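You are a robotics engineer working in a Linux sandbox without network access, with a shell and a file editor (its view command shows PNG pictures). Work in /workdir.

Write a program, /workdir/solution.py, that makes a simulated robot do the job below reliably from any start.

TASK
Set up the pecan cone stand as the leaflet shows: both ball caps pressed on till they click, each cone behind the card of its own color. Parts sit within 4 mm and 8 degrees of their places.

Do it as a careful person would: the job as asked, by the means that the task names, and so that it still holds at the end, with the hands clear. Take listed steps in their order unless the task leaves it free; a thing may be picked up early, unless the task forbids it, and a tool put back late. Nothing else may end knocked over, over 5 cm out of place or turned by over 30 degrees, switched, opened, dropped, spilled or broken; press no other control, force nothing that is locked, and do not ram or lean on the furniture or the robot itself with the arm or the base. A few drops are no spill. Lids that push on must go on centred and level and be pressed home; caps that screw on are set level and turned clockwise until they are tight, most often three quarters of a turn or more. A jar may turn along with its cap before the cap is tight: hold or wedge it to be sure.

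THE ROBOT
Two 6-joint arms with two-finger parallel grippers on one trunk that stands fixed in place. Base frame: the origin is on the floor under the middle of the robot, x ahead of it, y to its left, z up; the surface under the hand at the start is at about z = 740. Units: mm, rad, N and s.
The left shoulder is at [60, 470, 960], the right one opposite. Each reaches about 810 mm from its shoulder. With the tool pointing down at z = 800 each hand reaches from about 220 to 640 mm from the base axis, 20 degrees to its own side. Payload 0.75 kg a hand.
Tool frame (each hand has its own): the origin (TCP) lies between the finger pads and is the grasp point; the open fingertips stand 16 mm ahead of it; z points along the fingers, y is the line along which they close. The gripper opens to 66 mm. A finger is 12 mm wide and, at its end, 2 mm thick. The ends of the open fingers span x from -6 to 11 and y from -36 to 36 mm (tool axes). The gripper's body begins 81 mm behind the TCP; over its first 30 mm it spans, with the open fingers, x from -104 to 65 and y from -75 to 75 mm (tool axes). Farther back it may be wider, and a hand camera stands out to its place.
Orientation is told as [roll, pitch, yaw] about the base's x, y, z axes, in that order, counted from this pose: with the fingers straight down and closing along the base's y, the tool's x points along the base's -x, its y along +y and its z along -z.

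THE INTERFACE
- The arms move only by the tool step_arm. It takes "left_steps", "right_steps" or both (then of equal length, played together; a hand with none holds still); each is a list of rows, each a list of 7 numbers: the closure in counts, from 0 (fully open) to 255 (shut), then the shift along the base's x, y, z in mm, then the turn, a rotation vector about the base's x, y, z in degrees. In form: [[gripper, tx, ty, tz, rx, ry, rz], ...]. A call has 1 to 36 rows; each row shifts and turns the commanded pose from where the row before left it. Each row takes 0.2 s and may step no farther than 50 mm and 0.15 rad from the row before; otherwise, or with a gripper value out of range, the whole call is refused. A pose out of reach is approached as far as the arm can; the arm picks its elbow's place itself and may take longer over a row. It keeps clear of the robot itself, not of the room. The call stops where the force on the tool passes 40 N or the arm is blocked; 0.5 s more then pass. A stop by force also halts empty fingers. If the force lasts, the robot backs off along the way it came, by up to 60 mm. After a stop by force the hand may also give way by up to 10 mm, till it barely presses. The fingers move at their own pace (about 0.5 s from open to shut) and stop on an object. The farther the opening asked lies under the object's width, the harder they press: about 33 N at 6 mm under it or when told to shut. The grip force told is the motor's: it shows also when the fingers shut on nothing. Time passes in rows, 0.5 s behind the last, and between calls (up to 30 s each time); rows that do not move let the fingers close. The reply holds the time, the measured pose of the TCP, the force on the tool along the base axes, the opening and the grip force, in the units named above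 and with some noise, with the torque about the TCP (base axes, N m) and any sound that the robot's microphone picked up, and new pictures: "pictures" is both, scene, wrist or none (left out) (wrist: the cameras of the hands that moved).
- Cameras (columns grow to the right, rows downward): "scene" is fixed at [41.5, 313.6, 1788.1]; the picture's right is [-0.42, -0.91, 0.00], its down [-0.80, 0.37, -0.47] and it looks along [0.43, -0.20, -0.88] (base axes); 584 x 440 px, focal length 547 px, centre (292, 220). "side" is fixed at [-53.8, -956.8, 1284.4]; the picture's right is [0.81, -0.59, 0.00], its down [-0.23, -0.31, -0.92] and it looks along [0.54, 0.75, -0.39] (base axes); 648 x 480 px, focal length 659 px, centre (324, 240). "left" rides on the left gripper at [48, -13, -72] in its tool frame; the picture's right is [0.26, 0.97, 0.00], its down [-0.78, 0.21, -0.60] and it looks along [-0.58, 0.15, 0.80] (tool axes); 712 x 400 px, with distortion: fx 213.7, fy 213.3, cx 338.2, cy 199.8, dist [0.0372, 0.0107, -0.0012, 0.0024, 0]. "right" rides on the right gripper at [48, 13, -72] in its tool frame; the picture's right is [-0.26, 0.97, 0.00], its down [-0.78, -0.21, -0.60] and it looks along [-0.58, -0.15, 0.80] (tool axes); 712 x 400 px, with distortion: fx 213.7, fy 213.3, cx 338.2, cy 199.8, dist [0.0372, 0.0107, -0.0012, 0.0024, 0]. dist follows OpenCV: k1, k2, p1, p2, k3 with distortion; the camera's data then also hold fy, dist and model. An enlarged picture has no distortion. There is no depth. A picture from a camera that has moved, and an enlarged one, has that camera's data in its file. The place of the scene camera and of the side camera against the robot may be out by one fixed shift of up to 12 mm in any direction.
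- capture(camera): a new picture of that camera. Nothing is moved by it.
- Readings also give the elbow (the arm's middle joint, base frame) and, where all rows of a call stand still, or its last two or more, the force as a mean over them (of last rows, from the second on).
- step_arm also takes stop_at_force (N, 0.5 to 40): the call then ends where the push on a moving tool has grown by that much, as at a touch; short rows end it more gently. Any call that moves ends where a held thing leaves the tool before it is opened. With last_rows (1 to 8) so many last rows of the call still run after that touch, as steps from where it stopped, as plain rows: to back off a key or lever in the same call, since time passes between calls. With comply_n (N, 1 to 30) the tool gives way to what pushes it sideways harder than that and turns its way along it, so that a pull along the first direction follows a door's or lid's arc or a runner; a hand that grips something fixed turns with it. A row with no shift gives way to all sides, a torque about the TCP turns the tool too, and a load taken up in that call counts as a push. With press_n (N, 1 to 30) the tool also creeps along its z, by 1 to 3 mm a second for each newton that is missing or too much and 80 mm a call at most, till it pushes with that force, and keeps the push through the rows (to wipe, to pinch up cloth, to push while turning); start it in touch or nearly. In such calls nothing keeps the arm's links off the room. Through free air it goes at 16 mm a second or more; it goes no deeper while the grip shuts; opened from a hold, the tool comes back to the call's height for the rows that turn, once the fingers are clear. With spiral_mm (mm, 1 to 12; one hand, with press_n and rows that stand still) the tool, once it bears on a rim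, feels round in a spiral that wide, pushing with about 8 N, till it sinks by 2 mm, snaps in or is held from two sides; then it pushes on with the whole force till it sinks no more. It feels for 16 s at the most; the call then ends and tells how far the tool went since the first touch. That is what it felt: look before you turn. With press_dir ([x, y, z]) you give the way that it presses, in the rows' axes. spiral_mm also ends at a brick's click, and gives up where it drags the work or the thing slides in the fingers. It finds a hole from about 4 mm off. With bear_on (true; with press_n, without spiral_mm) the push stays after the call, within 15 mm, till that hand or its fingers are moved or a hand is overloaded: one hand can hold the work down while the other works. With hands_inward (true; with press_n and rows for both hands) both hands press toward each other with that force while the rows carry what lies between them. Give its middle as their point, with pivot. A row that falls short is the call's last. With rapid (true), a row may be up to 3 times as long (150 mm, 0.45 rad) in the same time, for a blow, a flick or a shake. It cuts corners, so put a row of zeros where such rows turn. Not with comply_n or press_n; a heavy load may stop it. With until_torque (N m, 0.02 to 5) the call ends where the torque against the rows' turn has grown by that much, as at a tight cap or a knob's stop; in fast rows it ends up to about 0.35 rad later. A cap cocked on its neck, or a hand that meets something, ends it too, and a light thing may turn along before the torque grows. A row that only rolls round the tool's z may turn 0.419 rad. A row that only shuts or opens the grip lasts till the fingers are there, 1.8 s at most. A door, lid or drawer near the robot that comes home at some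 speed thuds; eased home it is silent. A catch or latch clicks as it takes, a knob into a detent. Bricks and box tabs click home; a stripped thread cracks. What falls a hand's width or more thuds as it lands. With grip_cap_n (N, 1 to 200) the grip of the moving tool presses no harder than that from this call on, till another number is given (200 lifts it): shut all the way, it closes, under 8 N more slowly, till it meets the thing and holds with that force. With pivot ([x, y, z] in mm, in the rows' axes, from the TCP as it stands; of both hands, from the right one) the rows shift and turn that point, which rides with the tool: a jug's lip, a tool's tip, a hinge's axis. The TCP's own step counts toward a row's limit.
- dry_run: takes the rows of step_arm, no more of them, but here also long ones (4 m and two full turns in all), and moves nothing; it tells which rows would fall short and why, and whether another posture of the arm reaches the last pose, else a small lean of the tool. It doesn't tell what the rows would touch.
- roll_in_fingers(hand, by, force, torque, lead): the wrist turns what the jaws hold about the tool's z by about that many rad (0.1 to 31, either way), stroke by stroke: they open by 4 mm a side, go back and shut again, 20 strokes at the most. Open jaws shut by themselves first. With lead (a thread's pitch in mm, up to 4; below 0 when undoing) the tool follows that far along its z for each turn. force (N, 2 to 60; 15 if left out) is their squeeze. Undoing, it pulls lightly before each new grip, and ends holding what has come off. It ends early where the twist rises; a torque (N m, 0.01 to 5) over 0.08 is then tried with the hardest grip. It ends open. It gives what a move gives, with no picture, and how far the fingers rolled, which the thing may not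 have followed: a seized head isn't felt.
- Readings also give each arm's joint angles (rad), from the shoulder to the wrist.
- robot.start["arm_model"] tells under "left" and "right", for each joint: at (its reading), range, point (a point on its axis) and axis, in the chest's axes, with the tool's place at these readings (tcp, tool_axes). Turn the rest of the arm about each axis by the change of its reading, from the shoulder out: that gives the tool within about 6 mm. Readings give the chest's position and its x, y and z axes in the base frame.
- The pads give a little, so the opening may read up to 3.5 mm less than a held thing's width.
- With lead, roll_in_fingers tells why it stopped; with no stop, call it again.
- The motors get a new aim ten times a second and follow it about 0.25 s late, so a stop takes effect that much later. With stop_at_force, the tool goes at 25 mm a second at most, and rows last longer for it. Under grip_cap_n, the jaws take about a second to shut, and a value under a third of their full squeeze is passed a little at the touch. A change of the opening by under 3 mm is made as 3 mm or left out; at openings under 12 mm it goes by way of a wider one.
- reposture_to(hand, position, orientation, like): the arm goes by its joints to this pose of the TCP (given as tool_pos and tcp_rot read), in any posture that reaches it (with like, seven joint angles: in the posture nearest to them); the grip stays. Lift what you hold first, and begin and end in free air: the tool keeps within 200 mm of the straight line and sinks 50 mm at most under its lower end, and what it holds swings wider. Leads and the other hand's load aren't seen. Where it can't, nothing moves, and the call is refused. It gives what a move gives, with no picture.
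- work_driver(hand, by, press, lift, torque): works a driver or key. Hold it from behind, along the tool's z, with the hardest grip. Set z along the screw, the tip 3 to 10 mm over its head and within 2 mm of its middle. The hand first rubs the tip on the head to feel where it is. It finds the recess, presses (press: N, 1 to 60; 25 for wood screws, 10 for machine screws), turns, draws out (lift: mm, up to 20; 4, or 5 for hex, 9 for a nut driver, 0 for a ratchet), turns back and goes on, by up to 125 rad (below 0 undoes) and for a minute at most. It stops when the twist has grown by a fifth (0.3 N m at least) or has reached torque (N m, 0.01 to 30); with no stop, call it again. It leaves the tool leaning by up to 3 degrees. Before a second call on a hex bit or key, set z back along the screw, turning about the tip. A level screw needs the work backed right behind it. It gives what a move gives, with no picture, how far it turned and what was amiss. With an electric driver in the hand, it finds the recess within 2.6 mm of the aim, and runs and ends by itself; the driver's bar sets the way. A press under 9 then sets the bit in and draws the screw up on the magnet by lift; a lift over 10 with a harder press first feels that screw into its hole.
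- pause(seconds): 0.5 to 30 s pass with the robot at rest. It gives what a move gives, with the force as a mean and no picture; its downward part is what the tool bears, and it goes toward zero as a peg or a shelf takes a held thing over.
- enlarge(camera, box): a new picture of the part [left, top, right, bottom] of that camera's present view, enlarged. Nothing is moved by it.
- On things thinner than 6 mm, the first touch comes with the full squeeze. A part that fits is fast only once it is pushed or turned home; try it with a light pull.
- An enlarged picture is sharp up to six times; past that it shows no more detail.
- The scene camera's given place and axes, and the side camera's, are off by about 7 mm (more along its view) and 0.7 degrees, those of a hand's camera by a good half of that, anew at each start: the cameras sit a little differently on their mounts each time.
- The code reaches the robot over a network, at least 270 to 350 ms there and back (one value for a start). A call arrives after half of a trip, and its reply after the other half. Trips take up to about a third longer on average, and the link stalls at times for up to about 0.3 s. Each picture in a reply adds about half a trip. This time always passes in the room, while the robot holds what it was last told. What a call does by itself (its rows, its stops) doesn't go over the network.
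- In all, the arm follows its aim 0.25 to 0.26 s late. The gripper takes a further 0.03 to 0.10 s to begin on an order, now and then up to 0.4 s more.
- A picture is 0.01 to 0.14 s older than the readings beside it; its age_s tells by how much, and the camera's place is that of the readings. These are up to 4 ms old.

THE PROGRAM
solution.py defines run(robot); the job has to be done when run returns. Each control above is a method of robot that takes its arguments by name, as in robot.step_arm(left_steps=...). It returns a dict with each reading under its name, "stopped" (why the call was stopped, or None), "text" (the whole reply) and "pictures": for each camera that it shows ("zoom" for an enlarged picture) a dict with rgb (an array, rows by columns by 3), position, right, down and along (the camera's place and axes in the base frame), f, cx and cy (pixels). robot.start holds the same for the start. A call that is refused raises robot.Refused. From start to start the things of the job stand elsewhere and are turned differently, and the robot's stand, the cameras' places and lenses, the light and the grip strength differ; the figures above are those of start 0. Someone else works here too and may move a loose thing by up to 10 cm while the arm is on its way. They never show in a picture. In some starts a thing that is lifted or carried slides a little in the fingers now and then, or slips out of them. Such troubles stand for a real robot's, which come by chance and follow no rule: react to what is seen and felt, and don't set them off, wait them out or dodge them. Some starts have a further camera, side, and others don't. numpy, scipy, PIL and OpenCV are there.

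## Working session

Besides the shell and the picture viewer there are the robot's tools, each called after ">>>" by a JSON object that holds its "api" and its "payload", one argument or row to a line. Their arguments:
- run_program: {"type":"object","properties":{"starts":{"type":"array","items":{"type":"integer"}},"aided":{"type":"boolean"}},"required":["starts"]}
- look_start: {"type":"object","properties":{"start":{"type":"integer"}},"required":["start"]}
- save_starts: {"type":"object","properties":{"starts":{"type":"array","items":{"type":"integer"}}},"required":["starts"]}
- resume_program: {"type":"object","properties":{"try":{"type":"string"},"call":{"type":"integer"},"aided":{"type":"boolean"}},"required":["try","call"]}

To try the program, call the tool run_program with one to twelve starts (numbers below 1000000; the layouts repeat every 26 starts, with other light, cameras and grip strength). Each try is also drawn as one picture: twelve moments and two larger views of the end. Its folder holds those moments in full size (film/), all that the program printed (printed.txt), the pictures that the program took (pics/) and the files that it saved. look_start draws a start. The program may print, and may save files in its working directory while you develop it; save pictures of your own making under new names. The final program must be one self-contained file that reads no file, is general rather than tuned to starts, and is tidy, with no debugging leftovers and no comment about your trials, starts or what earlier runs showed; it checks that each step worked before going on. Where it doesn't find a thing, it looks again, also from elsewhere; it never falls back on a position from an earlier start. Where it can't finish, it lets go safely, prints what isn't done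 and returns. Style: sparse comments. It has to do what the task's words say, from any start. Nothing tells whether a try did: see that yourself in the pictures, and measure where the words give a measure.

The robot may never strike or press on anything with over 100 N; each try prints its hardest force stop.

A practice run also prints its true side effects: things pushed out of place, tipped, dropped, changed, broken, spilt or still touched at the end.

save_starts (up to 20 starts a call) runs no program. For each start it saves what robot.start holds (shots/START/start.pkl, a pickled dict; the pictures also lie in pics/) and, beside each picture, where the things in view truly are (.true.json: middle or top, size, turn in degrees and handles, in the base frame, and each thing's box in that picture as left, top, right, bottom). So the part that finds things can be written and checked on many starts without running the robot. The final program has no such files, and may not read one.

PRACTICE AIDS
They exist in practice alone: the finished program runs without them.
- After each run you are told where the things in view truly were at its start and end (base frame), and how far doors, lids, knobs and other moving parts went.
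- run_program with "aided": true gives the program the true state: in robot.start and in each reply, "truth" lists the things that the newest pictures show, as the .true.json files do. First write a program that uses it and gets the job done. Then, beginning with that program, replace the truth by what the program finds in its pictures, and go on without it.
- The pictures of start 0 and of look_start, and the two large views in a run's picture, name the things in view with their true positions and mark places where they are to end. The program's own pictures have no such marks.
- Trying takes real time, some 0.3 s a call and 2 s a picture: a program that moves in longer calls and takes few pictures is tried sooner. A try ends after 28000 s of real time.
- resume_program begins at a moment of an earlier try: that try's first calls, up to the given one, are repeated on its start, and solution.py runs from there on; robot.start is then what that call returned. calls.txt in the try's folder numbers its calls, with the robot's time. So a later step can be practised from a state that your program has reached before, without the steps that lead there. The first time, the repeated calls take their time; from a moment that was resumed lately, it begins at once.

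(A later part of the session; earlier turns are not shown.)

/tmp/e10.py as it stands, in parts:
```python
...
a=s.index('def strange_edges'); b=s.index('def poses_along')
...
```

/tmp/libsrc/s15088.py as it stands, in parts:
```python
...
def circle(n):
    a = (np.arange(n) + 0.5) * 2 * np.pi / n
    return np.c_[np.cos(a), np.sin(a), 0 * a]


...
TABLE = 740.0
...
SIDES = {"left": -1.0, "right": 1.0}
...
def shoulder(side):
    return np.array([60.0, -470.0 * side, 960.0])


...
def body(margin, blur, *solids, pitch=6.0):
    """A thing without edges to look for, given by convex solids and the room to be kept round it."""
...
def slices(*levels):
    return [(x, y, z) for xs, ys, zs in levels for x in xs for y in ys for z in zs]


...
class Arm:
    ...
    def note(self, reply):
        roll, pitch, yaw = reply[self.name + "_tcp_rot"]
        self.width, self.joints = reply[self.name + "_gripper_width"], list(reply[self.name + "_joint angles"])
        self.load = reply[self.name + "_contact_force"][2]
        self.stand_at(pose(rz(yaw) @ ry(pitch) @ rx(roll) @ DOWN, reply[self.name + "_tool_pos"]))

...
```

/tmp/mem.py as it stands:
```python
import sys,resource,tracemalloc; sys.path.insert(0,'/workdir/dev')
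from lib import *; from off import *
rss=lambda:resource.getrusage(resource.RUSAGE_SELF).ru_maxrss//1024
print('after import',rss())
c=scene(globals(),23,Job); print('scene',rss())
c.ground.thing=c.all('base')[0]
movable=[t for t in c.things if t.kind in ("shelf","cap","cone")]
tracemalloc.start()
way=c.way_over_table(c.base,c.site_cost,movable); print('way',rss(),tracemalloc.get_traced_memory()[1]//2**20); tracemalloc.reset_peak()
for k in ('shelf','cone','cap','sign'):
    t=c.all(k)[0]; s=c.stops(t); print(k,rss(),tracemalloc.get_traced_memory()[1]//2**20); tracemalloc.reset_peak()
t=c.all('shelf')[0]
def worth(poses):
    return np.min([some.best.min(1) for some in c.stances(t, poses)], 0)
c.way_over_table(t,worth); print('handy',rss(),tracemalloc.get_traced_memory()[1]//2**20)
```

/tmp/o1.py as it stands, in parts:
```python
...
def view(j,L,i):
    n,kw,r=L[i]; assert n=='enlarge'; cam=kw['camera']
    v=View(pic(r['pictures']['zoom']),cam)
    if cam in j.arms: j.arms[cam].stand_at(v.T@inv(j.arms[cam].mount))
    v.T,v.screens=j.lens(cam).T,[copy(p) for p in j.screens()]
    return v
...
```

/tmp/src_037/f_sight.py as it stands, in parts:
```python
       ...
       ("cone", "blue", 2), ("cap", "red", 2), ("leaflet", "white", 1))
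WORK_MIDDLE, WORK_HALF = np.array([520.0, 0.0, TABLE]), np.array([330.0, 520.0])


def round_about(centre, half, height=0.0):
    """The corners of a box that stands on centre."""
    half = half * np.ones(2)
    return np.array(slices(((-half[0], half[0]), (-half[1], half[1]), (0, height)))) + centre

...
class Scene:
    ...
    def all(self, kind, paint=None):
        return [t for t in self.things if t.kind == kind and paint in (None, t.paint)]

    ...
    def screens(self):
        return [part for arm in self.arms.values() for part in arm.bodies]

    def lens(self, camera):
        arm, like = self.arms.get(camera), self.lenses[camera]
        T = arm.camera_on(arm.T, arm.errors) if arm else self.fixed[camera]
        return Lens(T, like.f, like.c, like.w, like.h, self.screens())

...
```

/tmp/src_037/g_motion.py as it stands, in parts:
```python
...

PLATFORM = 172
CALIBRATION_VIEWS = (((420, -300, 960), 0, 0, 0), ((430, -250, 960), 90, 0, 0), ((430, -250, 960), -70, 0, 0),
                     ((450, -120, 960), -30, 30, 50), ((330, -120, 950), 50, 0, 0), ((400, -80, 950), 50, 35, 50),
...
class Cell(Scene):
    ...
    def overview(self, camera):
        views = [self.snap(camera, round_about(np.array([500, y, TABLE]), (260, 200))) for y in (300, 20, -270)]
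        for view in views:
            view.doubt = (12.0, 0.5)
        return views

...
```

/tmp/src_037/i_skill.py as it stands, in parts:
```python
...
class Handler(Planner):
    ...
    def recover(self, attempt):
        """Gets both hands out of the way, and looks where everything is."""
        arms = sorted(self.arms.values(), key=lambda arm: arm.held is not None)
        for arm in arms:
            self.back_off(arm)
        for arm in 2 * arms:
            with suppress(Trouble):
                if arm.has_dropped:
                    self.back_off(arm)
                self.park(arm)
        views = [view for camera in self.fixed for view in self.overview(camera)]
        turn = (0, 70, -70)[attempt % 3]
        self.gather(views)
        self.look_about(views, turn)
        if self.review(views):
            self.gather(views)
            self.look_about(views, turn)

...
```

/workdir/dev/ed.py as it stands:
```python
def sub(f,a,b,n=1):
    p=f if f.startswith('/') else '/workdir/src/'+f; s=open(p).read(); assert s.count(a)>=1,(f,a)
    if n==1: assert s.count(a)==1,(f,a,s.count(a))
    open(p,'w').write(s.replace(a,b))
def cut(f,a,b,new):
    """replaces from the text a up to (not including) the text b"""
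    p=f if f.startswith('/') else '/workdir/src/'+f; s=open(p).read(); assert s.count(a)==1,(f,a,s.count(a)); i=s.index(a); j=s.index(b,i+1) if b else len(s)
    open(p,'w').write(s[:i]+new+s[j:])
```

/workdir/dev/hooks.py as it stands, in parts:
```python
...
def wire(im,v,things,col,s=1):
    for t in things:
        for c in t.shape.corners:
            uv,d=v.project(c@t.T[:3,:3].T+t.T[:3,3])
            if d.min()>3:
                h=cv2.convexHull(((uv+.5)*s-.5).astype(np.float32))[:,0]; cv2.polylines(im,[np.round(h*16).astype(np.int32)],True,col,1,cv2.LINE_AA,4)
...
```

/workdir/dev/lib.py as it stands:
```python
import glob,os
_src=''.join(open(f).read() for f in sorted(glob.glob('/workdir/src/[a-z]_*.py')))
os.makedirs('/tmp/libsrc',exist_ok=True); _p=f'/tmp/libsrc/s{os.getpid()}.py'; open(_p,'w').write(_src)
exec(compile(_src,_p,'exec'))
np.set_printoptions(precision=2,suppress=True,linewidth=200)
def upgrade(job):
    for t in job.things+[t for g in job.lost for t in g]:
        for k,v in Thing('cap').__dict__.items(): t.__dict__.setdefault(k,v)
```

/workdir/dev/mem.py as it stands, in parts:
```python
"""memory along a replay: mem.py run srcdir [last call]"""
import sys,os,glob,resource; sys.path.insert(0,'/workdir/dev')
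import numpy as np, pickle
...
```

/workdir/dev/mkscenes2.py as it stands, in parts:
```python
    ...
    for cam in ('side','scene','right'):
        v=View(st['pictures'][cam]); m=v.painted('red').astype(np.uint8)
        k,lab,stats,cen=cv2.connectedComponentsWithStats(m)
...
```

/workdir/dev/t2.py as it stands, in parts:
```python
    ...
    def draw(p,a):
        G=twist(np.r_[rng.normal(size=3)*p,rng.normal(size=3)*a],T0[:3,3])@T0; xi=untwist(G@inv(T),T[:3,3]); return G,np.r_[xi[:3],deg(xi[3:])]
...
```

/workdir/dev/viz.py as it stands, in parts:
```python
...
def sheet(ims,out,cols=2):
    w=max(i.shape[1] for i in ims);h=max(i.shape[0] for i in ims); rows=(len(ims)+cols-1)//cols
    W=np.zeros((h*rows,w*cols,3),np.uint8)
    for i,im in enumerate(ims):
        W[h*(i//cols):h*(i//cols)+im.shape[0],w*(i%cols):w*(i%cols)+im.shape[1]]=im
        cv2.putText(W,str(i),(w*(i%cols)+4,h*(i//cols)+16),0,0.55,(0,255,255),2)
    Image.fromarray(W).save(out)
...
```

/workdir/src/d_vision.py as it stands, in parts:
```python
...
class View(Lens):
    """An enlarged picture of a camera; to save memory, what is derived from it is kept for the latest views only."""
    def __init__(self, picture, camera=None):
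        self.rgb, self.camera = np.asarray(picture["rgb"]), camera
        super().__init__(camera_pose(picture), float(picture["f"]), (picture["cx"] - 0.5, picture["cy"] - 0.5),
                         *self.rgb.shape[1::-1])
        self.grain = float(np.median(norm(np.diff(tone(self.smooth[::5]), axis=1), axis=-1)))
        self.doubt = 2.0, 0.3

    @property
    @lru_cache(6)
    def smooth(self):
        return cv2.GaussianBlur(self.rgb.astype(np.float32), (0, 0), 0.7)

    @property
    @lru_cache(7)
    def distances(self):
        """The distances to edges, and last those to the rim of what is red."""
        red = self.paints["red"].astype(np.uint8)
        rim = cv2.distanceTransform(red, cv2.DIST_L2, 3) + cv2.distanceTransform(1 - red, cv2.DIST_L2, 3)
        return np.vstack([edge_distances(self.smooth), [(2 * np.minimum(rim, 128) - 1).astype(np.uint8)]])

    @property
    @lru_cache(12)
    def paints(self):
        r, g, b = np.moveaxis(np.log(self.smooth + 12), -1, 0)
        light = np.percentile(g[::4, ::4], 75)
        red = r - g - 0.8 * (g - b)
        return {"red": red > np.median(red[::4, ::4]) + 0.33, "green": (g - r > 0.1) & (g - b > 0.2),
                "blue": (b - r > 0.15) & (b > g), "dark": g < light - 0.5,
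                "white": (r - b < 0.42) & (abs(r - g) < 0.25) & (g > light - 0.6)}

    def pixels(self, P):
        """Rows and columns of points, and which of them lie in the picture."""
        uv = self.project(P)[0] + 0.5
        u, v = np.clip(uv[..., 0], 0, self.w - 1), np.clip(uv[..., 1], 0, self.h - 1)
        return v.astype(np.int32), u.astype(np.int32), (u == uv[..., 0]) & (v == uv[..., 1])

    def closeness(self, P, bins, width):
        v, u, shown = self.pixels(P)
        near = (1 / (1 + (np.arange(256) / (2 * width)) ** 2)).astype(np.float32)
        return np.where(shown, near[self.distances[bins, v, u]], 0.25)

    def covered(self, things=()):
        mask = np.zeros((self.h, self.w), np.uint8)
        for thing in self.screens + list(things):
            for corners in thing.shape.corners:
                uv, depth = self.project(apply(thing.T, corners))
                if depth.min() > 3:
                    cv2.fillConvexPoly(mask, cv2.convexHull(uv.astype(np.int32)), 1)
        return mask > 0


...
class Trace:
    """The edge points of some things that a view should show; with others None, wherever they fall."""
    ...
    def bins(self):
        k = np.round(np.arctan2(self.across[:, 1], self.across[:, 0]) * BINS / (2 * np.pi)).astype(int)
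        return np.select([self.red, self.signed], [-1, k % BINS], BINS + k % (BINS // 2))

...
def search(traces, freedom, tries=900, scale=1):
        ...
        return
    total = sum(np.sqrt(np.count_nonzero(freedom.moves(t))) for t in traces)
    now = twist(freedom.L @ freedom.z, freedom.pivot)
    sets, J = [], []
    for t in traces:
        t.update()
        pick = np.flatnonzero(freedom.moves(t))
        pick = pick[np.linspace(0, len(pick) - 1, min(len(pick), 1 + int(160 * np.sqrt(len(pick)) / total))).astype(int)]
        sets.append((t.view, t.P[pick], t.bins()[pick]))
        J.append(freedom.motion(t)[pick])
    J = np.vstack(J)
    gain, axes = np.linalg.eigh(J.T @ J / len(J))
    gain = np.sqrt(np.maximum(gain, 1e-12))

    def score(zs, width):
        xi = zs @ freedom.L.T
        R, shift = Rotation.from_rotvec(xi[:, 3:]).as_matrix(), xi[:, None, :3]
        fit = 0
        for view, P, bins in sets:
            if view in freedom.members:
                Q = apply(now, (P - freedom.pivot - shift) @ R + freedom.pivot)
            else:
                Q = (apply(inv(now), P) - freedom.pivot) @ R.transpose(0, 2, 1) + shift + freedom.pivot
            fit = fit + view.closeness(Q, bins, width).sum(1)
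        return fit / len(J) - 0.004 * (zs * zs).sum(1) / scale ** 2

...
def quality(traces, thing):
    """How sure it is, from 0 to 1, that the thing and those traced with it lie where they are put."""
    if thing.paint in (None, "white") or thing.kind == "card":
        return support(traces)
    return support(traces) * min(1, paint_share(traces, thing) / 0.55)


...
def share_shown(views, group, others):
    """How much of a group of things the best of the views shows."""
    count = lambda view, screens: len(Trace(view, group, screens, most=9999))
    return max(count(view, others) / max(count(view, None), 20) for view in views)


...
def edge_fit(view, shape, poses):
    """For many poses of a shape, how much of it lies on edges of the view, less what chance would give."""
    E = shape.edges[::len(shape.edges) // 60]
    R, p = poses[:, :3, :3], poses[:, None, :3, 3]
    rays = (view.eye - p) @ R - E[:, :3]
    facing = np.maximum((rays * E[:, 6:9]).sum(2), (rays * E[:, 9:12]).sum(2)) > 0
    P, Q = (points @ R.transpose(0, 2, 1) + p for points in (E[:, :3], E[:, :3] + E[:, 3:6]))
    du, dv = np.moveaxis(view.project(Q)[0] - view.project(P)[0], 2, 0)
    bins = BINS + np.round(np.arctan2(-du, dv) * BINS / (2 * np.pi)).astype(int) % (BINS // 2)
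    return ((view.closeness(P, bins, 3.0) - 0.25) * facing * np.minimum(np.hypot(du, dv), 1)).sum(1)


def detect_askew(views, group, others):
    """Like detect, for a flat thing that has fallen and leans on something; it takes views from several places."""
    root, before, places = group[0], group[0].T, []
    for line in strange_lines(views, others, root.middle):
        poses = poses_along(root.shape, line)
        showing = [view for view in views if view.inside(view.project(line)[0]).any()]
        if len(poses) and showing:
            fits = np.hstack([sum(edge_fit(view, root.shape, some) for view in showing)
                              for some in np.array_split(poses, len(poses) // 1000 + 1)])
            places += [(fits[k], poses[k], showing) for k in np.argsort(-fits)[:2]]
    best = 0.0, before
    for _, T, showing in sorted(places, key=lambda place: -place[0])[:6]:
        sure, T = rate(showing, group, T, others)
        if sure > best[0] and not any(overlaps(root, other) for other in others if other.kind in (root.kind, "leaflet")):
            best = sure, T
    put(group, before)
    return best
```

```bash
cd /workdir && cat > /tmp/e2.py <<'EOF'
import sys; sys.path.insert(0,'/workdir/dev')
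from ed import *
sub('d_vision.py','@lru_cache(6)','@lru_cache(5)')
sub('d_vision.py','@lru_cache(7)','@lru_cache(3)')
sub('d_vision.py','@lru_cache(12)','@lru_cache(6)')
cut('d_vision.py','    def closeness(self, P, bins, width):','    def covered(self','''    def gauge(self):
        """A function that tells how near points lie to edges of the given directions, from 0 to 1."""
        distances = self.distances

        def closeness(P, bins, width):
            v, u, shown = self.pixels(P)
            near = (1 / (1 + (np.arange(256) / (2 * width)) ** 2)).astype(np.float32)
            return np.where(shown, near[distances[bins, v, u]], 0.25)

        return closeness

''')
sub('d_vision.py','sets.append((t.view, t.P[pick], t.bins()[pick]))','sets.append((t.view, t.view.gauge(), t.P[pick], t.bins()[pick]))')
sub('d_vision.py','for view, P, bins in sets:','for view, closeness, P, bins in sets:')
sub('d_vision.py','fit = fit + view.closeness(Q, bins, width).sum(1)','fit = fit + closeness(Q, bins, width).sum(1)')
sub('d_vision.py','((view.closeness(P, bins, 3.0) - 0.25)','((view.gauge()(P, bins, 3.0) - 0.25)')
sub('d_vision.py','''            fits = np.hstack([sum(edge_fit(view, root.shape, some) for view in showing)
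                              for some in np.array_split(poses, len(poses) // 1000 + 1)])
''','''            batches = np.array_split(poses, len(poses) // 1000 + 1)
            fits = sum(np.hstack([edge_fit(view, root.shape, some) for some in batches]) for view in showing)
''')
EOF
python3 /tmp/e2.py; sed -i "s/v.painted('red')/v.paints['red']/" dev/mkscenes2.py; export OMP_NUM_THREADS=1; (time python3 dev/mem.py 037_start127 /workdir/src 900) > /tmp/m1.txt 2>&1 & 
export OMP_NUM_THREADS=1; (time python3 dev/mem.py 037_start141 /workdir/src 1000) > /tmp/m2.txt 2>&1; wait; cat /tmp/m1.txt /tmp/m2.txt
```

```text
start 42
loaded 86 86
(440, 584, 3)
10 gather rss 153 peak 160 10.4s
61 calibrate rss 224 peak 248 9.8s
61 survey rss 217 peak 248 35.6s
61 way_over_table rss 220 peak 253 2.5s
86 bring_base rss 220 peak 253 4.0s
103 bring_base rss 220 peak 253 4.3s
123 bring_base rss 220 peak 253 3.5s
150 bring_base rss 220 peak 253 4.7s
150 bring_base rss 220 peak 253 1.9s
the stand is set up
done 220 253

real	2m11.999s
user	2m10.316s
sys	0m0.464s
start 42
loaded 86 86
(440, 584, 3)
(440, 584, 3)
9 gather rss 152 peak 160 10.7s
60 calibrate rss 237 peak 250 11.7s
60 survey rss 237 peak 250 25.3s
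60 way_over_table rss 238 peak 271 2.4s
the shelf slipped out of the left hand; looking again
90 recover rss 224 peak 271 2.8s
111 bring_base rss 224 peak 271 3.9s
133 bring_base rss 224 peak 271 4.0s
157 bring_base rss 224 peak 271 3.8s
181 bring_base rss 224 peak 271 3.1s
181 bring_base rss 224 peak 271 1.9s
the sign doesn't go in; looking again
692 recover rss 225 peak 271 4.4s
the stand is set up
done 225 271

real	2m25.900s
user	2m23.671s
sys	0m0.518s
```

```bash
cd /workdir && grep -v descend runs/037_start128/dev.txt | grep -n -E "TROUBLE|review|recover|CHECK" | cut -c1-220 | head -50; cat dev/lostcase.py dev/fb.py dev/ckload.py dev/dry.py
```

```text
1:[58] CHECKPOINT survey wall 334s
5:[64] review []
10:[71] TROUBLE the shelf slipped out of the left hand
11:[71] recover ...
15:[89] review [('cap', [311.0, -180.0, 751.0], False), ('cap', [283.0, -292.0, 751.0], False)]
44:[143] recover lost ['cap', 'cap']
45:[143] CHECKPOINT recover wall 590s
49:[149] review []
60:[164] CHECKPOINT bring_base wall 666s
65:[170] review []
76:[185] CHECKPOINT bring_base wall 715s
80:[190] review []
91:[206] CHECKPOINT bring_base wall 785s
96:[212] review []
111:[235] CHECKPOINT bring_base wall 849s
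112:[235] CHECKPOINT bring_base wall 854s
116:[241] review []
133:[269] CHECKPOINT right end board wall 942s
137:[275] review []
154:[303] CHECKPOINT left end board wall 1045s
158:[309] review []
175:[341] CHECKPOINT front shelf wall 1133s
179:[347] review []
196:[374] CHECKPOINT back shelf wall 1227s
197:[374] TROUBLE the cap isn't to be found
198:[374] recover ...
227:[441] review []
228:[441] recover lost ['cap', 'cap']
229:[441] CHECKPOINT recover wall 1339s
230:[441] TROUBLE the cap isn't to be found
231:[441] recover ...
260:[510] review []
261:[510] recover lost ['cap', 'cap']
262:[510] CHECKPOINT recover wall 1468s
263:[510] TROUBLE the cap isn't to be found
264:[510] recover ...
293:[579] review []
294:[579] recover lost ['cap', 'cap']
295:[579] CHECKPOINT recover wall 1579s
296:[579] TROUBLE no part can be got to the place of the left ball cap
297:[579] recover ...
326:[648] review []
327:[648] recover lost ['cap', 'cap']
328:[648] CHECKPOINT recover wall 1695s
329:[648] TROUBLE no part can be got to the place of the left ball cap
330:[648] recover ...
359:[717] review []
360:[717] recover lost ['cap', 'cap']
361:[717] CHECKPOINT recover wall 1817s
362:[717] TROUBLE no part can be got to the place of the left ball cap
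"""cases(G): job + views of a recover in which a part stayed lost"""
import re,numpy as np
from ckload import ck
from fb import log
from logr import pic
def case(G,run,k=0):
    txt=open(f'/workdir/runs/{run}/dev.txt').read()
    drops=[int(n) for n in re.findall(r'\[(\d+)\] TEST DROP',txt)]; a=drops[k]
    b=min(int(n) for n in re.findall(r'\[(\d+)\] CHECKPOINT recover',txt) if int(n)>a)
    job=ck(G,run,b); L=log(run); views=[]; parked={n:x.q for n,x in job.arms.items()}
    for i in range(a,b+1):
        n,kw,r=L[i]
        if 'left_tool_pos' in r:
            for arm in job.arms.values(): arm.bias=np.zeros(6); arm.note(r)
        if n=='enlarge':
            v=G['View'](pic(r['pictures']['zoom']),kw['camera']); lens=job.lens(v.camera); v.T=lens.T; v.screens=[G['copy'](p) for p in job.screens()]; views.append(v)
            if v.camera in job.fixed: v.doubt=(12,.5)
    return job,views,L[b][2].get('truth') or L[b-1][2].get('truth')
"""from lib import *; from fb import *; job,views,extra=state(globals(),run,'f055')"""
import hooks,pickle,functools
from logr import load,pic
@functools.cache
def log(run): return load(f'/workdir/runs/{run}/log.pkl')
def state(G,run,name):
    class L: pass
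    hooks.Ctx.G=G; hooks.Ctx.log=L()
    class U(hooks.U):
        def find_class(s,m,n): return G[n] if m.startswith('<') else super().find_class(m,n)
    with open(f'/workdir/runs/{run}/fits/{name}.pkl','rb') as f: job,vs,extra=U(f).load()
    views=[]
    for i,cam,T,screens,doubt in vs:
        v=G['View'](pic(log(run)[i][2]['pictures']['zoom']),cam); v.T,v.screens,v.doubt=T,screens,doubt; views.append(v)
    if 'upgrade' in G: G['upgrade'](job)
    return job,views,extra
import sys; sys.path.insert(0,'/workdir/dev')
import hooks,numpy as np
np.set_printoptions(precision=2,suppress=True,linewidth=200)
def ck(G,run,n,robot=None):
    class L: pass
    hooks.Ctx.G=G; hooks.Ctx.log=robot or L()
    import pickle
    class U(hooks.U):
        def find_class(s,m,name): return G[name] if m.startswith('<') else super().find_class(m,name)
    with open(f'/workdir/runs/{run}/ck/{n}.pkl','rb') as f: job=U(f).load()
    job.__dict__.setdefault('setbacks',[])
    return job
"""dry.py layouts.. : the whole job on the kinematic fake"""
import sys,time,traceback; sys.path.insert(0,'/workdir/dev')
from lib import *; from off import *; from viz import sheet
import fake
class Stuck(Exception): pass
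class Dry(Job):
    def look(s,cameras,P,focus): s.pics+=len(cameras); return [1]*len(focus)
    def survey(s): return True
    def inspect(s): return True
    def snap(s,*a): s.pics+=1
    def fit(s,v,focus): return [1]*len(focus)
    def review(s,*a): return []
    def look_about(s,*a): pass
    def name_cards(s):
        for c,p in zip(s.all('card'),('blue','red','green')): c.paint=p
    def recover(s,*a): raise Stuck()
    def shut_on(s,arm,thing,hold,grips):
        s.robot.stop[arm.name]=grips.width; super().shut_on(arm,thing,hold,grips)
    def note(s,m): s.log.append(m)
    def grasp(s,arm,thing,hold,grips,*a):
        s.note(f'{arm.name[0].upper()}:{thing.kind}{deg(np.arccos(-(thing.T@hold)[2,2])):.0f}'+(f'w{grips.width}' if grips is not LIFTS.get(thing.kind) else '')); super().grasp(arm,thing,hold,grips,*a)
    def lay(s,arm,T): s.note(f'lay({T[0,3]:.0f},{T[1,3]:.0f},{T[2,3]-TABLE:.0f})'); super().lay(arm,T)
    def hand_over(s,*a): s.note('hand'); super().hand_over(*a)
    def take(s,arm,thing,hold,grips,tip=UPRIGHT):
        if tip is not UPRIGHT: s.note(f'tip{deg(tilt_of(tip)):.0f} x{apply(hold,TIP)[0]:.0f} q{arm.solve(thing.T@tip@hold).round(2)}')
        super().take(arm,thing,hold,grips,tip)
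    def slide(s,thing,way):
        s.ims.append(top(s,f'{s.n} slide',[Thing(thing.kind,T=T) for T in way[1::2]])); r=super().slide(thing,way); s.note(f'slid({thing.T[0,3]:.0f},{thing.T[1,3]:.0f},{deg(yaw_of(thing.T)):.0f})'); return r
    def put_up(s,arm,place):
        r=super().put_up(arm,place); s.note(f'>{deg(np.arccos(-arm.T[2,2])):.0f}'); return r
    def route(s,arm,goal,apart):
        r=super().route(arm,goal,apart)
        if r is None and apart<5:
            load=arm.held and (arm.held.shape,arm.grip); others=s.obstacles(arm.held)+s.other(arm).bodies
            for nm,q in (('from',arm.q),('to',goal)):
                print(nm,arm.name,q.round(2),forward(arm.side,q)[:3,3].round(0),[(o.kind,o.middle.round(0),round(x,1)) for o in others for x in [s.room(arm,q,arm.width,[o],25,load)] if x<20])
        return r
def _push(s,*f): s.snapped=True
Arm.push=_push
_gw=grown_way
def grown_way(*a):
    t=time.time(); r=_gw(*a); c.note(f'[rrt {r and len(r)} {time.time()-t:.0f}s]'); return r
ims=[]
from ckload import ck
from fb import state
for n in sys.argv[1:]:
    t0=time.time()
    if ':' in n:
        run_,k,*only=n.split(':'); r=fake.Fake(globals(),0); c=state(globals(),run_,k)[0] if k[0] in 'rf' else ck(globals(),run_,k,r); c.__class__=Dry; upgrade(c); c.robot=r
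        for a in c.arms.values(): a.robot=r; a.__dict__.setdefault('grips',None)
        for a in c.arms.values(): r.aim[a.name]=a.aim; r.q[a.name]=a.q; r.put(a.name)
    else:
        c=scene(globals(),int(n.split('~')[0]),Dry); only=()
        if '~' in n:
            rng=np.random.default_rng(int(n.split('~')[1])*26+int(n.split('~')[0])); kind=rng.choice(['base','shelf','shelf','cap','cone','cone','sign','sign','base'])
            for _ in range(999):
                t=rng.choice(c.all(kind)); d=rng.uniform(50,100)*rz(rng.uniform(0,6.3))@X; T=twist(np.r_[d,0,0,rad(rng.uniform(-15,15))],t.middle)@t.T; pr=footprint(t,T[None])
                if floor_room(pr,c.obstacles(t)[:-1])[0]>6 and pr[...,0].min()>c.edge: t.T=T; break
            n+=f' {t} to {t.middle[:2].round(0)}'
    c.log=[]; c.ims=[]; c.n=n; c.pics=0
    try:
        if only:
            for p in c.places:
                if only[0] in p.name and not p.thing: c.persist(c.fill,p)
        else:
            for a in c.arms.values(): c.park(a)
            c.assemble()
        res='ok'
    except Trouble as e: res='TROUBLE '+str(e)
    except Stuck: res='STUCK'
    except Exception: res=traceback.format_exc()
    print(n,res,f'{time.time()-t0:.0f}s calls {c.robot.n} rows {c.robot.rows} pics {c.pics}\n  ',' '.join(c.log),flush=True); ims+=c.ims+[top(c,f'{n} end')]
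sheet(ims,'/tmp/dry.png',4)
```

```bash
cd /workdir && cat > /tmp/e3.py <<'EOF'
import sys; sys.path.insert(0,'/workdir/dev')
from ed import *
sub('g_motion.py','PLATFORM = 172\n','')
sub('f_sight.py','''WORK_MIDDLE, WORK_HALF = np.array([520.0, 0.0, TABLE]), np.array([330.0, 520.0])
''','''WORK_MIDDLE, WORK_HALF = np.array([520.0, 0.0, TABLE]), np.array([330.0, 520.0])
# the robot's platform reaches this far forward; with the pedestals of the arms, it hides some of the table
PLATFORM = 172
TRUNK = [body(0.0, 3.0, corners, pitch=5000) for corners in (
    slices(((40, PLATFORM), (-590, 590), (790, 835))),
    *(np.vstack([shoulder(side) + 68 * circle(10) + z * Z for z in (-125, 60)]) for side in SIDES.values()))]
''')
sub('f_sight.py','''        return [part for arm in self.arms.values() for part in arm.bodies]''','''        return [part for arm in self.arms.values() for part in arm.bodies] + TRUNK''')
sub('i_skill.py','''        views = [view for camera in self.fixed for view in self.overview(camera)]
''','''        views = [view for camera in (["scene"] if attempt % 2 else self.fixed) for view in self.overview(camera)]
''')
EOF
python3 /tmp/e3.py; cat > /tmp/t128.py <<'EOF'
import sys; sys.path.insert(0,'/workdir/dev')
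from lib import *; from ckload import ck; from fb import log; from logr import pic; from viz import *; import hooks
run_='037_start128'; job=ck(globals(),run_,58); L=log(run_); views=[]
for i in range(71,90):
    n,kw,r=L[i]
    if 'left_tool_pos' in r:
        for arm in job.arms.values(): arm.bias=np.zeros(6); arm.note(r)
    if n=='enlarge' and kw['camera'] in job.fixed:
        v=View(pic(r['pictures']['zoom']),kw['camera']); v.T=job.lens(v.camera).T; v.screens=[copy(p) for p in job.screens()]; v.doubt=(12,.5); views.append(v)
print([v.camera for v in views])
for c in job.all('cap'): print(c.middle,[round(share_shown([v],[c],[t for t in job.things if t is not c]),2) for v in views],[round(quality([Trace(v,[c],job.things)],c),2) for v in views])
ims=[]
for v in views[3:6]:
    im=draw([Trace(v,job.things,most=900)],1); hooks.wire(im,v,TRUNK,(255,255,0)); ims.append(im)
sheet(ims,'/tmp/a.png',2)
EOF
python3 /tmp/t128.py
```

```text
['scene', 'scene', 'scene', 'side', 'side', 'side']
[ 311.45 -179.81  751.25] [0.0, 0.8, 0.65, 0.0, 0.0, 0.0] [0.0, 0.75, 0.74, 0.0, 0.0, 0.0]
[ 282.77 -292.44  751.25] [0.0, 0.0, 0.7, 0.0, 0.0, 0.0] [0.0, 0.0, 0.75, 0.0, 0.0, 0.0]
```

View /tmp/a.png

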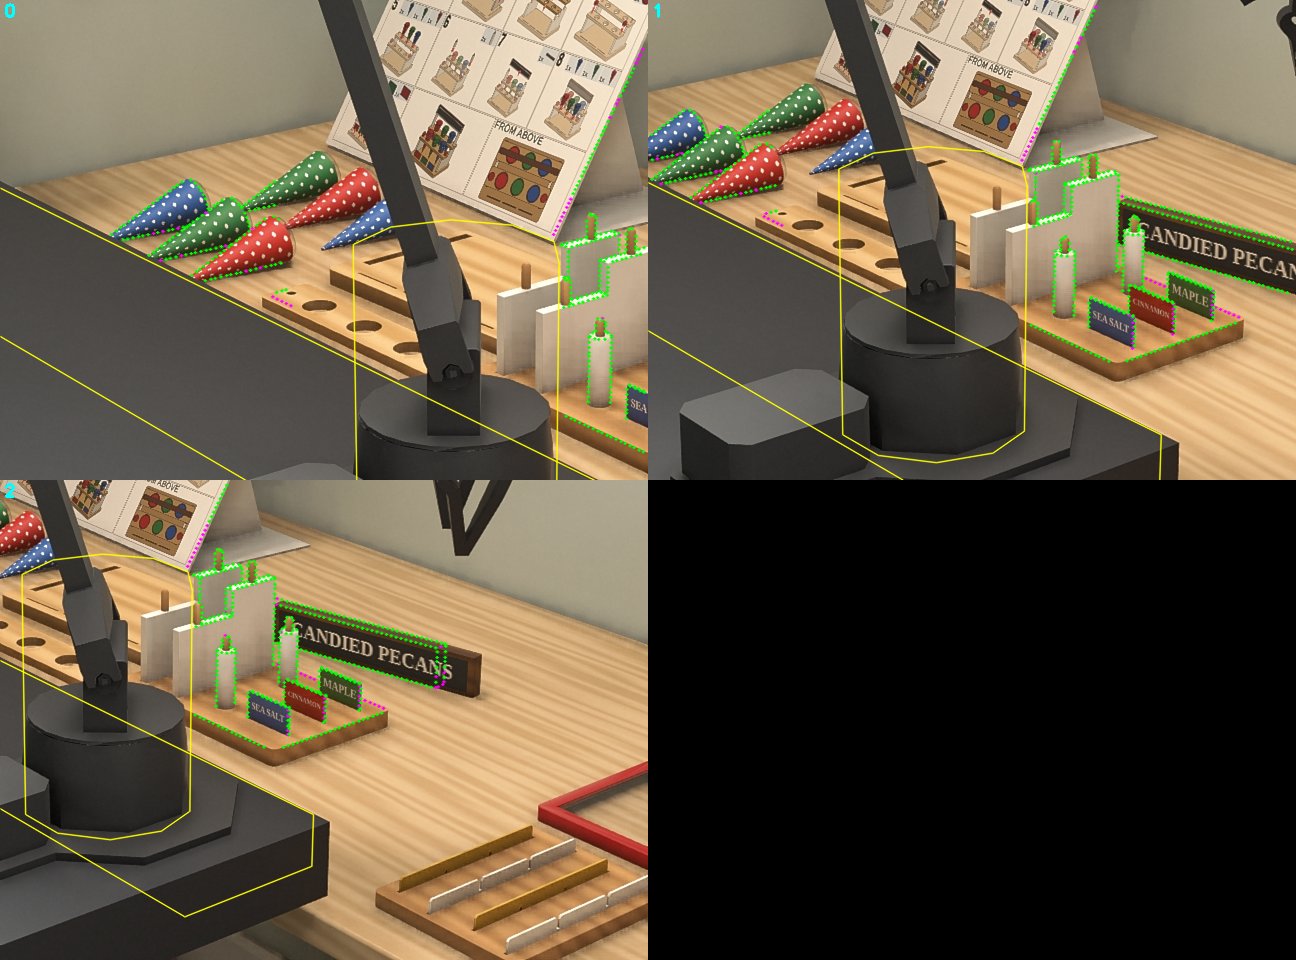

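```bash
cd /workdir && python3 - <<'EOF'
import sys; sys.path.insert(0,'/workdir/dev')
from ed import *
sub('f_sight.py','(-590, 590), (790, 835)','(-610, 610), (770, 835)')
EOF
grep -v descend runs/037_start145/dev.txt | sed -n 1,110p | cut -c1-230
```

```text
[58] CHECKPOINT survey wall 359s
[58] grasp left shelf at [300.  22. 740.] lean 10
[59] set_fingers 66 -> 66.0
[62] look1 left0.94 shelf 0.95 d[0.4 0.1 0. ] [ 0.   0.  -0.1] lb[-1.2 -0.1  0.4]0.42 0.3s
[64] review []
[66] move miss [ 0.3 -2.   0.7] [-0.4 -0.1 -0.2] z 759.0 F [-1.1, 2.6, 5.5]
[67] set_fingers 0 -> 53.1
[68] move miss [ 1.4 -1.6  2.5] [-0.3 -0.2 -0.1] z 769.6 F [4.2, -6.3, -7.1]
[69] move miss [ 0.9 -1.3  2.1] [-0.5 -0.3  0.1] z 787.5 F [1.3, -0.2, -6.0]
[69] lay [282. 330. 740.]
[70] !! stopped in row 6 (left hand): the held thing left the tool; the commanded pose is now the measured one ['stopped in row 6 (left hand): the held thing left the tool; the commanded pose is now the measured one']
[70] TROUBLE the shelf slipped out of the left hand
[70] recover ...
[71] set_fingers 8.0 -> 7.9
[85] set_fingers 66.0 -> 66.0
[88] look2 left0.98  lb[-0.1  0.3  0.4]0.47 0.6s
[88] review []
[88] recover lost []
[88] CHECKPOINT recover wall 461s
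[88] grasp left shelf at [304.  26. 740.] lean 10
[89] set_fingers 66 -> 66.0
[92] look3 left0.92 shelf 0.94 d[0.5 0.1 0. ] [-0. -0. -0.] lb[-1.1 -0.1  0.4]0.40 0.3s
[94] review []
[96] move miss [ 0.5 -0.8  0.3] [-0.3 -0.2  0.3] z 759.4 F [0.1, -1.4, 2.1]
[97] set_fingers 0 -> 53.1
[98] move miss [ 0.6 -0.8  1.5] [ 0.   0.1 -0. ] z 770.7 F [6.2, -7.9, -7.0]
[99] !! stopped in row 5 (left hand): the held thing left the tool; the commanded pose is now the measured one ['stopped in row 5 (left hand): the held thing left the tool; the commanded pose is now the measured one']
[99] TROUBLE the shelf slipped out of the left hand
[99] recover ...
[100] set_fingers 8.0 -> 7.9
[114] set_fingers 66.0 -> 66.0
[117] look4 left0.98  lb[-0.2  0.2  0.6]0.49 0.7s
[117] review []
[117] recover lost []
[117] CHECKPOINT recover wall 526s
[117] grasp left shelf at [407.  47. 740.] lean 10
[118] set_fingers 66 -> 66.0
[121] look5 left0.92 shelf 0.93 d[-0.2 -0.   0. ] [0.  0.  0.1] lb[-0.5 -0.3  0. ]0.43 0.3s
[123] review []
[125] move miss [-0.1  0.4 -0.1] [-0.   0.3  0.1] z 758.6 F [1.0, -1.9, 2.6]
[126] set_fingers 0 -> 53.1
[127] move miss [1.  0.1 2. ] [-0.  -0.2  0.3] z 769.4 F [7.1, -8.4, -7.1]
[128] move miss [-1.4  0.5  0.4] [ 0.1  0.2 -0. ] z 789.1 F [3.0, -3.4, -6.3]
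[128] lay [282. 330. 740.]
[134] look6 left0.90,scene0.92,side0.94 shelf 0.89 d[ 1.6  0.7 -1. ] [-0.3 -0.2  0. ] lb[ 0.3  0.4 -1. ]0.23 0.7s
[136] move miss [ 2.1 -1.9 -1.7] [-0.6 -0.3 -0.2] z 758.2 F [-7.4, 6.1, 16.4]
[137] set_fingers 66 -> 64.0
[138] move miss [ 1.7 -0.6  0.9] [-0.3 -0.3 -0. ] z 787.1 F [-1.7, 1.1, -6.2]
[139] look7 left0.88 shelf 0.86 d[-2.7  2.5  0. ] [0.  0.  0.3] lb[ 0.7  0.7 -0.9]0.28 0.2s
[139] CHECKPOINT bring_base wall 579s
[139] grasp left shelf at [304.  29. 740.] lean 0
[140] set_fingers 66 -> 66.0
[143] look8 left0.93 shelf 0.91 d[0.  0.9 0. ] [ 0. -0. -0.] lb[-1.3  0.9  0.4]0.37 0.3s
[145] review []
[147] move miss [ 2.  -1.1  0.5] [-0.4 -0.4 -0. ] z 758.0 F [-1.4, 2.5, 6.0]
[148] move miss [1.7 0.4 0.7] [ 0.1 -0.2  0.1] z 787.8 F [0.7, -1.5, -5.5]
[151] move miss [ 2.1 -2.1  1. ] [-0.5 -0.3 -0.4] z 757.8 F [-3.2, 5.6, 4.7]
[152] set_fingers 0 -> 53.2
[153] move miss [0.6 0.4 1.4] [ 0.1 -0.2 -0.2] z 769.1 F [3.0, -5.5, -6.7]
[154] move miss [ 0.9 -1.4  3. ] [-0.2 -0.1 -0.1] z 786.0 F [0.5, -1.3, -7.5]
[154] lay [290. 333. 750.]
[159] look9 left0.84,scene0.93,side0.93 shelf 0.89 d[ 1.7  0.5 -1. ] [ 0.3 -0.  -0.6] lb[ 0.4  0.7 -1. ]0.23 0.9s
[161] move miss [-0.3  0.5 -2. ] [ 0.  -0.  -0.2] z 767.8 F [-2.0, 1.4, 18.6]
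[162] set_fingers 66 -> 65.8
[163] move miss [ 1.  -0.   0.8] [-0.1 -0.1  0.6] z 796.9 F [-2.3, 0.3, -6.5]
[164] look10 left0.90 shelf 0.91 d[-0.9  0.   0. ] [ 0.   0.  -0.1] lb[ 2.6  0.5 -0.9]0.19 0.3s
[164] CHECKPOINT bring_base wall 643s
[164] slide base 12 to [393.  25.] -17
[164] grasp left base at [558.  55. 740.] lean 15
[165] set_fingers 17.5 -> 18.0
[168] look11 left0.89 base 0.95 d[-0.4 -0.   0. ] [ 0.  0. -0.] lb[-0.4 -0.7 -0.3]0.47 0.1s
[170] review []
[172] move miss [ 0.9  2.1 -0.7] [-0.1  0.1  0.5] z 766.0 F [0.2, -0.9, 5.0]
[173] move miss [0.8 0.6 0.9] [-0.1 -0.3  0.2] z 799.5 F [0.3, -1.2, -5.6]
[175] move miss [ 1.6  2.1 -1. ] [ 0.  -0.1  0.3] z 765.9 F [-4.0, 2.5, 4.6]
[176] set_fingers 0 -> 10.2
[177] move miss [ 0.3  0.2 -0.1] [ 0.3 -0.4 -2. ] z 766.0 F [-5.3, 2.4, 2.9]
[179] look12 left0.72,scene0.67 base 0.39 d[-21.   12.7   0. ] [0.  0.  1.5] lb[ 0.3 -0.  -0.7]0.43 1.5s
[179] TROUBLE the base isn't to be seen where it should be
[179] recover ...
[180] set_fingers 18.3 -> 18.3
[192] review [('base', [446.0, 90.0, 748.0], True), ('red cone', [411.0, 269.0, 753.0], True)]
[192] recover lost []
[192] CHECKPOINT recover wall 702s
[192] slide base 10 to [401.  15.] -14
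[192] grasp right base at [446.  90. 740.] lean 15
[193] set_fingers 17.5 -> 17.4
[197] look13 right0.90 base 0.90 d[0.6 1.1 0. ] [0.  0.  0.2] rb[-0.6  0.4  0.2]0.26 0.6s
[199] review []
[202] move miss [ 0.4 -0.7  0.3] [ 0.  -0.2 -0.4] z 765.1 F [-10.6, -12.4, 2.9]
[203] set_fingers 0 -> 10.2
[204] move miss [ 0.2 -1.7 -0.4] [-0.4  0.2 -2.2] z 765.5 F [10.1, 11.7, -6.3]
[206] look14 right0.93,scene0.94 base 0.93 d[-1.7  0.7  0. ] [0.  0.  0.4] rb[-1.6 -0.1 -0.3]0.27 0.5s
[207] move miss [ 1.1 -0.8  0.1] [ 0.1  0.3 -2. ] z 764.5 F [-5.8, -10.0, 2.8]
[209] look15 right0.86,scene0.93 base 0.92 d[1.1 0.6 0. ] [0.  0.  0.1] rb[-1.4 -0.  -0.2]0.18 0.5s
[210] move miss [-0.4 -0.2 -0. ] [ 0.4  0.2 -1.4] z 764.6 F [3.5, 8.1, -5.4]
[212] look16 right0.91,scene0.95 base 0.95 d[ 0.4 -0.4  0. ] [ 0.   0.  -0.2] rb[-1.8 -0.1 -0.2]0.19 0.4s
[213] move miss [ 1.3  0.4 -0.1] [ 0.  -0.1 -0.1] z 764.8 F [-1.1, -2.5, -4.5]
[214] set_fingers 17.5 -> 17.2
[215] move miss [-0.4 -1.9 -1.1] [ 0.   0.  -0.1] z 802.8 F [2.8, 9.8, -4.3]
[217] look17 right0.89,scene0.95 base 0.92 d[ 0.7 -0.3  0. ] [-0.  0. -0.] rb[-1.7 -0.3  0.4]0.20 0.4s
[217] CHECKPOINT bring_base wall 767s
[217] CHECKPOINT bring_base wall 772s
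[217] grasp right board at [ 470. -175.  746.] lean 30
[218] set_fingers 22 -> 22.2
[221] look18 right0.81 board 0.87 d[ 0.  -0.1  0. ] [0.  0.  0.1] rb[0.7 0.1 0. ]0.15 0.4s
[223] review []
[226] move miss [ 0.1 -1.7 -0.7] [-0.1  0.1 -0.4] z 824.8 F [0.0, 1.2, 3.3]
[227] set_fingers 0 -> 9.4
[228] move miss [-0.9 -0.3  2.3] [ 0.2 -0.2 -0. ] z 835.0 F [0.7, -0.6, -7.6]
```

```bash
cd /workdir && grep -v descend runs/037_start141/dev.txt | awk '/grasp .* sign/{f=1} f{print} /CHECKPOINT sign/{if(++n==2)exit}' | grep -v "move miss" | cut -c1-230 | head -50; python3 - <<'EOF'
import glob,re
for f in sorted(glob.glob('/workdir/runs/03[4-7]*/dev.txt')):
    t=open(f).read()
    print(f.split('/')[3],[ (m[0],m[1]) for m in re.findall(r'look\d+ \S+ (?:.*\| )?sign ([\d.]+) d\[ *([-\d. ]+)\]',t) for m in [(m[0],round(float(sum(float(x)**2 for x in m[1].split())**.5),1))]][:8])
EOF
```

```text
[563] grasp right sign at [ 663. -235.  740.] lean 29
[564] set_fingers 50 -> 49.7
[567] look69 right0.92 sign 0.96 d[-0.9  2.3  0. ] [0. 0. 0.] rb[ 1.7 -0.2  2.6]0.53 0.2s
[569] review []
[573] set_fingers 0 -> 15.4
[579] set_fingers 34 -> 34.5
[583] look70 left0.61,right0.91 sign 0.85 d[ 0.6 -6.1 -4.6] [-1.4 -0.4 -0. ] lb[-1.   0.8 -1.6]0.30 rb[ 0.5 -0.9  0.2]0.41 0.2s
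[586] set_fingers 0 -> 15.4
[587] set_fingers 50 -> 50.4
[590] put_up left sign
[595] look71 left0.62,scene0.92,side0.92 sign 0.86 d[-3.6  3.7 -0.3] [ 1.4  0.1 -0.1] | base 0.90 d[ 0.6  0.9 -0. ] [ 0.  -0.   0.2] lb[-0.2  1.5  0.4]0.51 2.8s
[599] look72 left0.63,scene0.91,side0.92 sign 0.87 d[-0.1  0.6  0.3] [-0.   0.1  0. ] | base 0.90 d[-0.   0.4 -0. ] [ 0.  -0.  -0.1] lb[-0.4  2.1  0.9]0.54 0.7s
[612] look73 left0.60,scene0.92,side0.92 sign 0.85 d[-0.4  0.9 -1.4] [0.7 0.7 0.3] | base 0.90 d[-0.  -0.1  0. ] [ 0. -0. -0.] lb[-0.5  1.8  1.1]0.65 1.0s
[629] look74 left0.61,scene0.91,side0.92 sign 0.85 d[-0.1 -0.  -0. ] [ 0.2  0.4 -0.1] | base 0.90 d[0. 0. 0.] [-0.  0. -0.] lb[0.1 1.8 1.9]0.82 0.8s
[644] look75 left0.60,scene0.92,side0.93 sign 0.86 d[-0.4  0.1 -0.1] [0.2 0.4 0. ] | base 0.90 d[-0.  -0.1  0. ] [0. 0. 0.] lb[0.1 1.7 2.5]0.93 0.7s
[659] look76 left0.60,scene0.92,side0.93 sign 0.87 d[-0.1  0.4 -0.8] [ 0.4  0.6 -0. ] | base 0.90 d[-0.  0. -0.] [ 0. -0. -0.] lb[0.3 1.8 2.9]1.06 0.9s
[672] look77 left0.60,scene0.91,side0.94 sign 0.87 d[-0.5  0.5 -0.5] [ 0.3  0.4 -0.1] | base 0.90 d[ 0.  -0.1  0. ] [-0.  0. -0.] lb[0.  2.2 3.4]1.12 0.9s
[681] TROUBLE the sign doesn't go in
[681] recover ...
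[692] review [('rack', [473.0, -238.0, 748.0], True)]
[692] recover lost []
[692] CHECKPOINT recover wall 1969s
[692] put_up left sign
[697] look78 left0.75,scene0.92,side0.93 sign 0.96 d[-7.2  5.4 -1.2] [ 2.7  4.3 -0.2] | base 0.91 d[0.1 0.  0. ] [-0.  -0.   0.1] lb[ 2.8  0.7 -2.7]0.47 1.5s
[701] look79 left0.72,scene0.93,side0.94 sign 0.96 d[0.  0.5 0. ] [-0.1  0.1 -0.1] | base 0.91 d[-0.1 -0.1  0. ] [ 0.  -0.  -0.1] lb[ 1.7  2.2 -1.6]0.63 0.7s
[706] push (4, 4, 4, 0, 0) at [383.8 105.9 976.6] F [-0.1, -0.2, 2.5] w 15.4 
[709] look80 left0.77,scene0.93,side0.94 sign 0.96 d[0.4 0.3 0.7] [ 0.2 -0.1  0.2] | base 0.92 d[-0.1  0.1  0. ] [-0.  0.  0.] lb[ 0.3  2.5 -1.3]0.31 0.7s
[709] holds True sign off [-0.8 -0.4  0.4] tilt 0.5
[710] set_fingers 34 -> 34.3
[714] look81 left0.70,scene0.92,side0.93 sign 0.92 d[ 0.7  1.3 -0.4] [ 0.7 -0.2  0.2] lb[ 2.3  1.3 -1.6]0.63 0.8s
[714] holds True sign off [-0.9  0.3  0.2] tilt 1.1
[714] CHECKPOINT sign wall 2053s
[714] grasp left blue cone at [501. 256. 741.] lean 1
[715] set_fingers 58 -> 58.2
[718] look82 left0.94 blue cone 0.92 d[-0.6 -0.4  0. ] [ 0.  -0.   0.1] lb[-0.9 -0.7  0.7]0.26 0.1s
[720] review []
[725] set_fingers 0 -> 40.9
[727] put_up left blue front cone
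[733] look83 left0.83,scene0.87,side0.77 blue cone 0.84 d[-2.4  1.2 -1.3] [ 0.3  0.1 -0.4] | base 0.83 d[ 0.  -0.9  0. ] [ 0.  -0.   0.1] lb[-0.2  0.8 -1.3]0.44 1.8s
[738] look84 left0.94,scene0.87,side0.80 blue cone 0.94 d[ 0.4 -0.2  0.3] [-0.1  0.1  0.2] | base 0.86 d[-0.1 -0.   0. ] [-0.  0. -0.] lb[ 0.5  0.7 -2. ]0.21 0.7s
[742] set_fingers 58 -> 58.0
[746] look85 left0.92,scene0.88,side0.81 blue cone 0.94 d[-1.   0.7 -2.5] [ 0.2 -0.3  0.4] lb[ 0.3  0.7 -1.8]0.22 1.6s
[746] holds True blue front cone off [ 0.4 -0.5  0.1] tilt 0.4
[746] CHECKPOINT blue front cone wall 2151s
[746] grasp left green cone at [500. 408. 741.] lean 9
[747] set_fingers 58 -> 58.0
[751] look86 left0.70 green cone 0.89 d[-0.2  0.6  0. ] [ 0.  -0.   0.6] lb[-0.4 -0.1  0.4]0.29 0.2s
[753] review []
[758] set_fingers 0 -> 41.4
[760] put_up left green front cone
034_start70 [('0.79', 3.2), ('0.84', 4.6), ('0.87', 5.8), ('0.92', 1.7), ('0.92', 0.4), ('0.93', 0.3), ('0.90', 0.6)]
034_start71 [('0.96', 2.5), ('0.70', 1.8), ('0.93', 1.2), ('0.92', 0.4), ('0.91', 0.9), ('0.91', 0.4)]
034_start72 [('0.97', 1.9), ('0.89', 2.9), ('0.92', 2.8), ('0.92', 0.8), ('0.94', 0.1), ('0.94', 0.5)]
034_start73 [('0.84', 0.8), ('0.93', 2.1), ('0.83', 3.3), ('0.92', 0.5), ('0.92', 0.2), ('0.92', 0.5), ('0.93', 0.2)]
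034_start74 [('0.92', 1.1), ('0.98', 1.1), ('0.91', 1.4), ('0.94', 3.0), ('0.93', 0.7), ('0.94', 0.2), ('0.97', 0.5)]
034_start75 []
034_start87 [('0.93', 5.4), ('0.87', 2.5), ('0.85', 8.7), ('0.92', 6.1), ('0.95', 1.7), ('0.96', 2.8), ('0.95', 0.3), ('0.96', 0.3)]
034_start94 [('0.96', 0.6), ('0.95', 2.6), ('0.96', 2.9), ('0.97', 0.1), ('0.97', 0.4), ('0.95', 0.4)]
035_start101 []
035_start80 []
035_start81 []
035_start84 []
035_start86 []
035_start88 []
035_start90 []
035_start91 []
036_start75 []
036_start76 []
036_start77 []
036_start78 []
036_start79 []
036_start80 []
036_start86 []
036_start88 []
037_start127 [('0.96', 2.1), ('0.91', 7.0), ('0.90', 3.8), ('0.88', 1.0), ('0.93', 0.7), ('0.96', 0.4)]
037_start128 []
037_start129 []
037_start130 [('0.93', 0.5), ('0.95', 2.5), ('0.95', 2.4), ('0.96', 0.4), ('0.95', 0.1), ('0.96', 0.8)]
037_start133 []
037_start137 [('0.94', 1.4), ('0.92', 4.9), ('0.88', 3.7), ('0.88', 0.2), ('0.91', 0.3), ('0.91', 0.6)]
037_start139 [('0.93', 3.2), ('0.86', 5.4), ('0.95', 4.3), ('0.96', 0.4), ('0.96', 0.6), ('0.96', 0.4)]
037_start141 [('0.96', 2.5), ('0.85', 7.7), ('0.86', 5.2), ('0.87', 0.7), ('0.85', 1.7), ('0.85', 0.1), ('0.86', 0.4), ('0.87', 0.9)]
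037_start143 [('0.94', 0.4), ('0.95', 2.4), ('0.98', 0.1), ('0.97', 0.3), ('0.97', 0.4), ('0.98', 0.1)]
037_start145 [('0.92', 1.3), ('0.92', 5.4), ('0.95', 4.3), ('0.96', 1.4), ('0.96', 1.0), ('0.96', 0.5)]
037_start147 [('0.95', 1.4), ('0.94', 1.6), ('0.96', 2.2), ('0.96', 0.2), ('0.96', 0.6), ('0.97', 1.5)]
```

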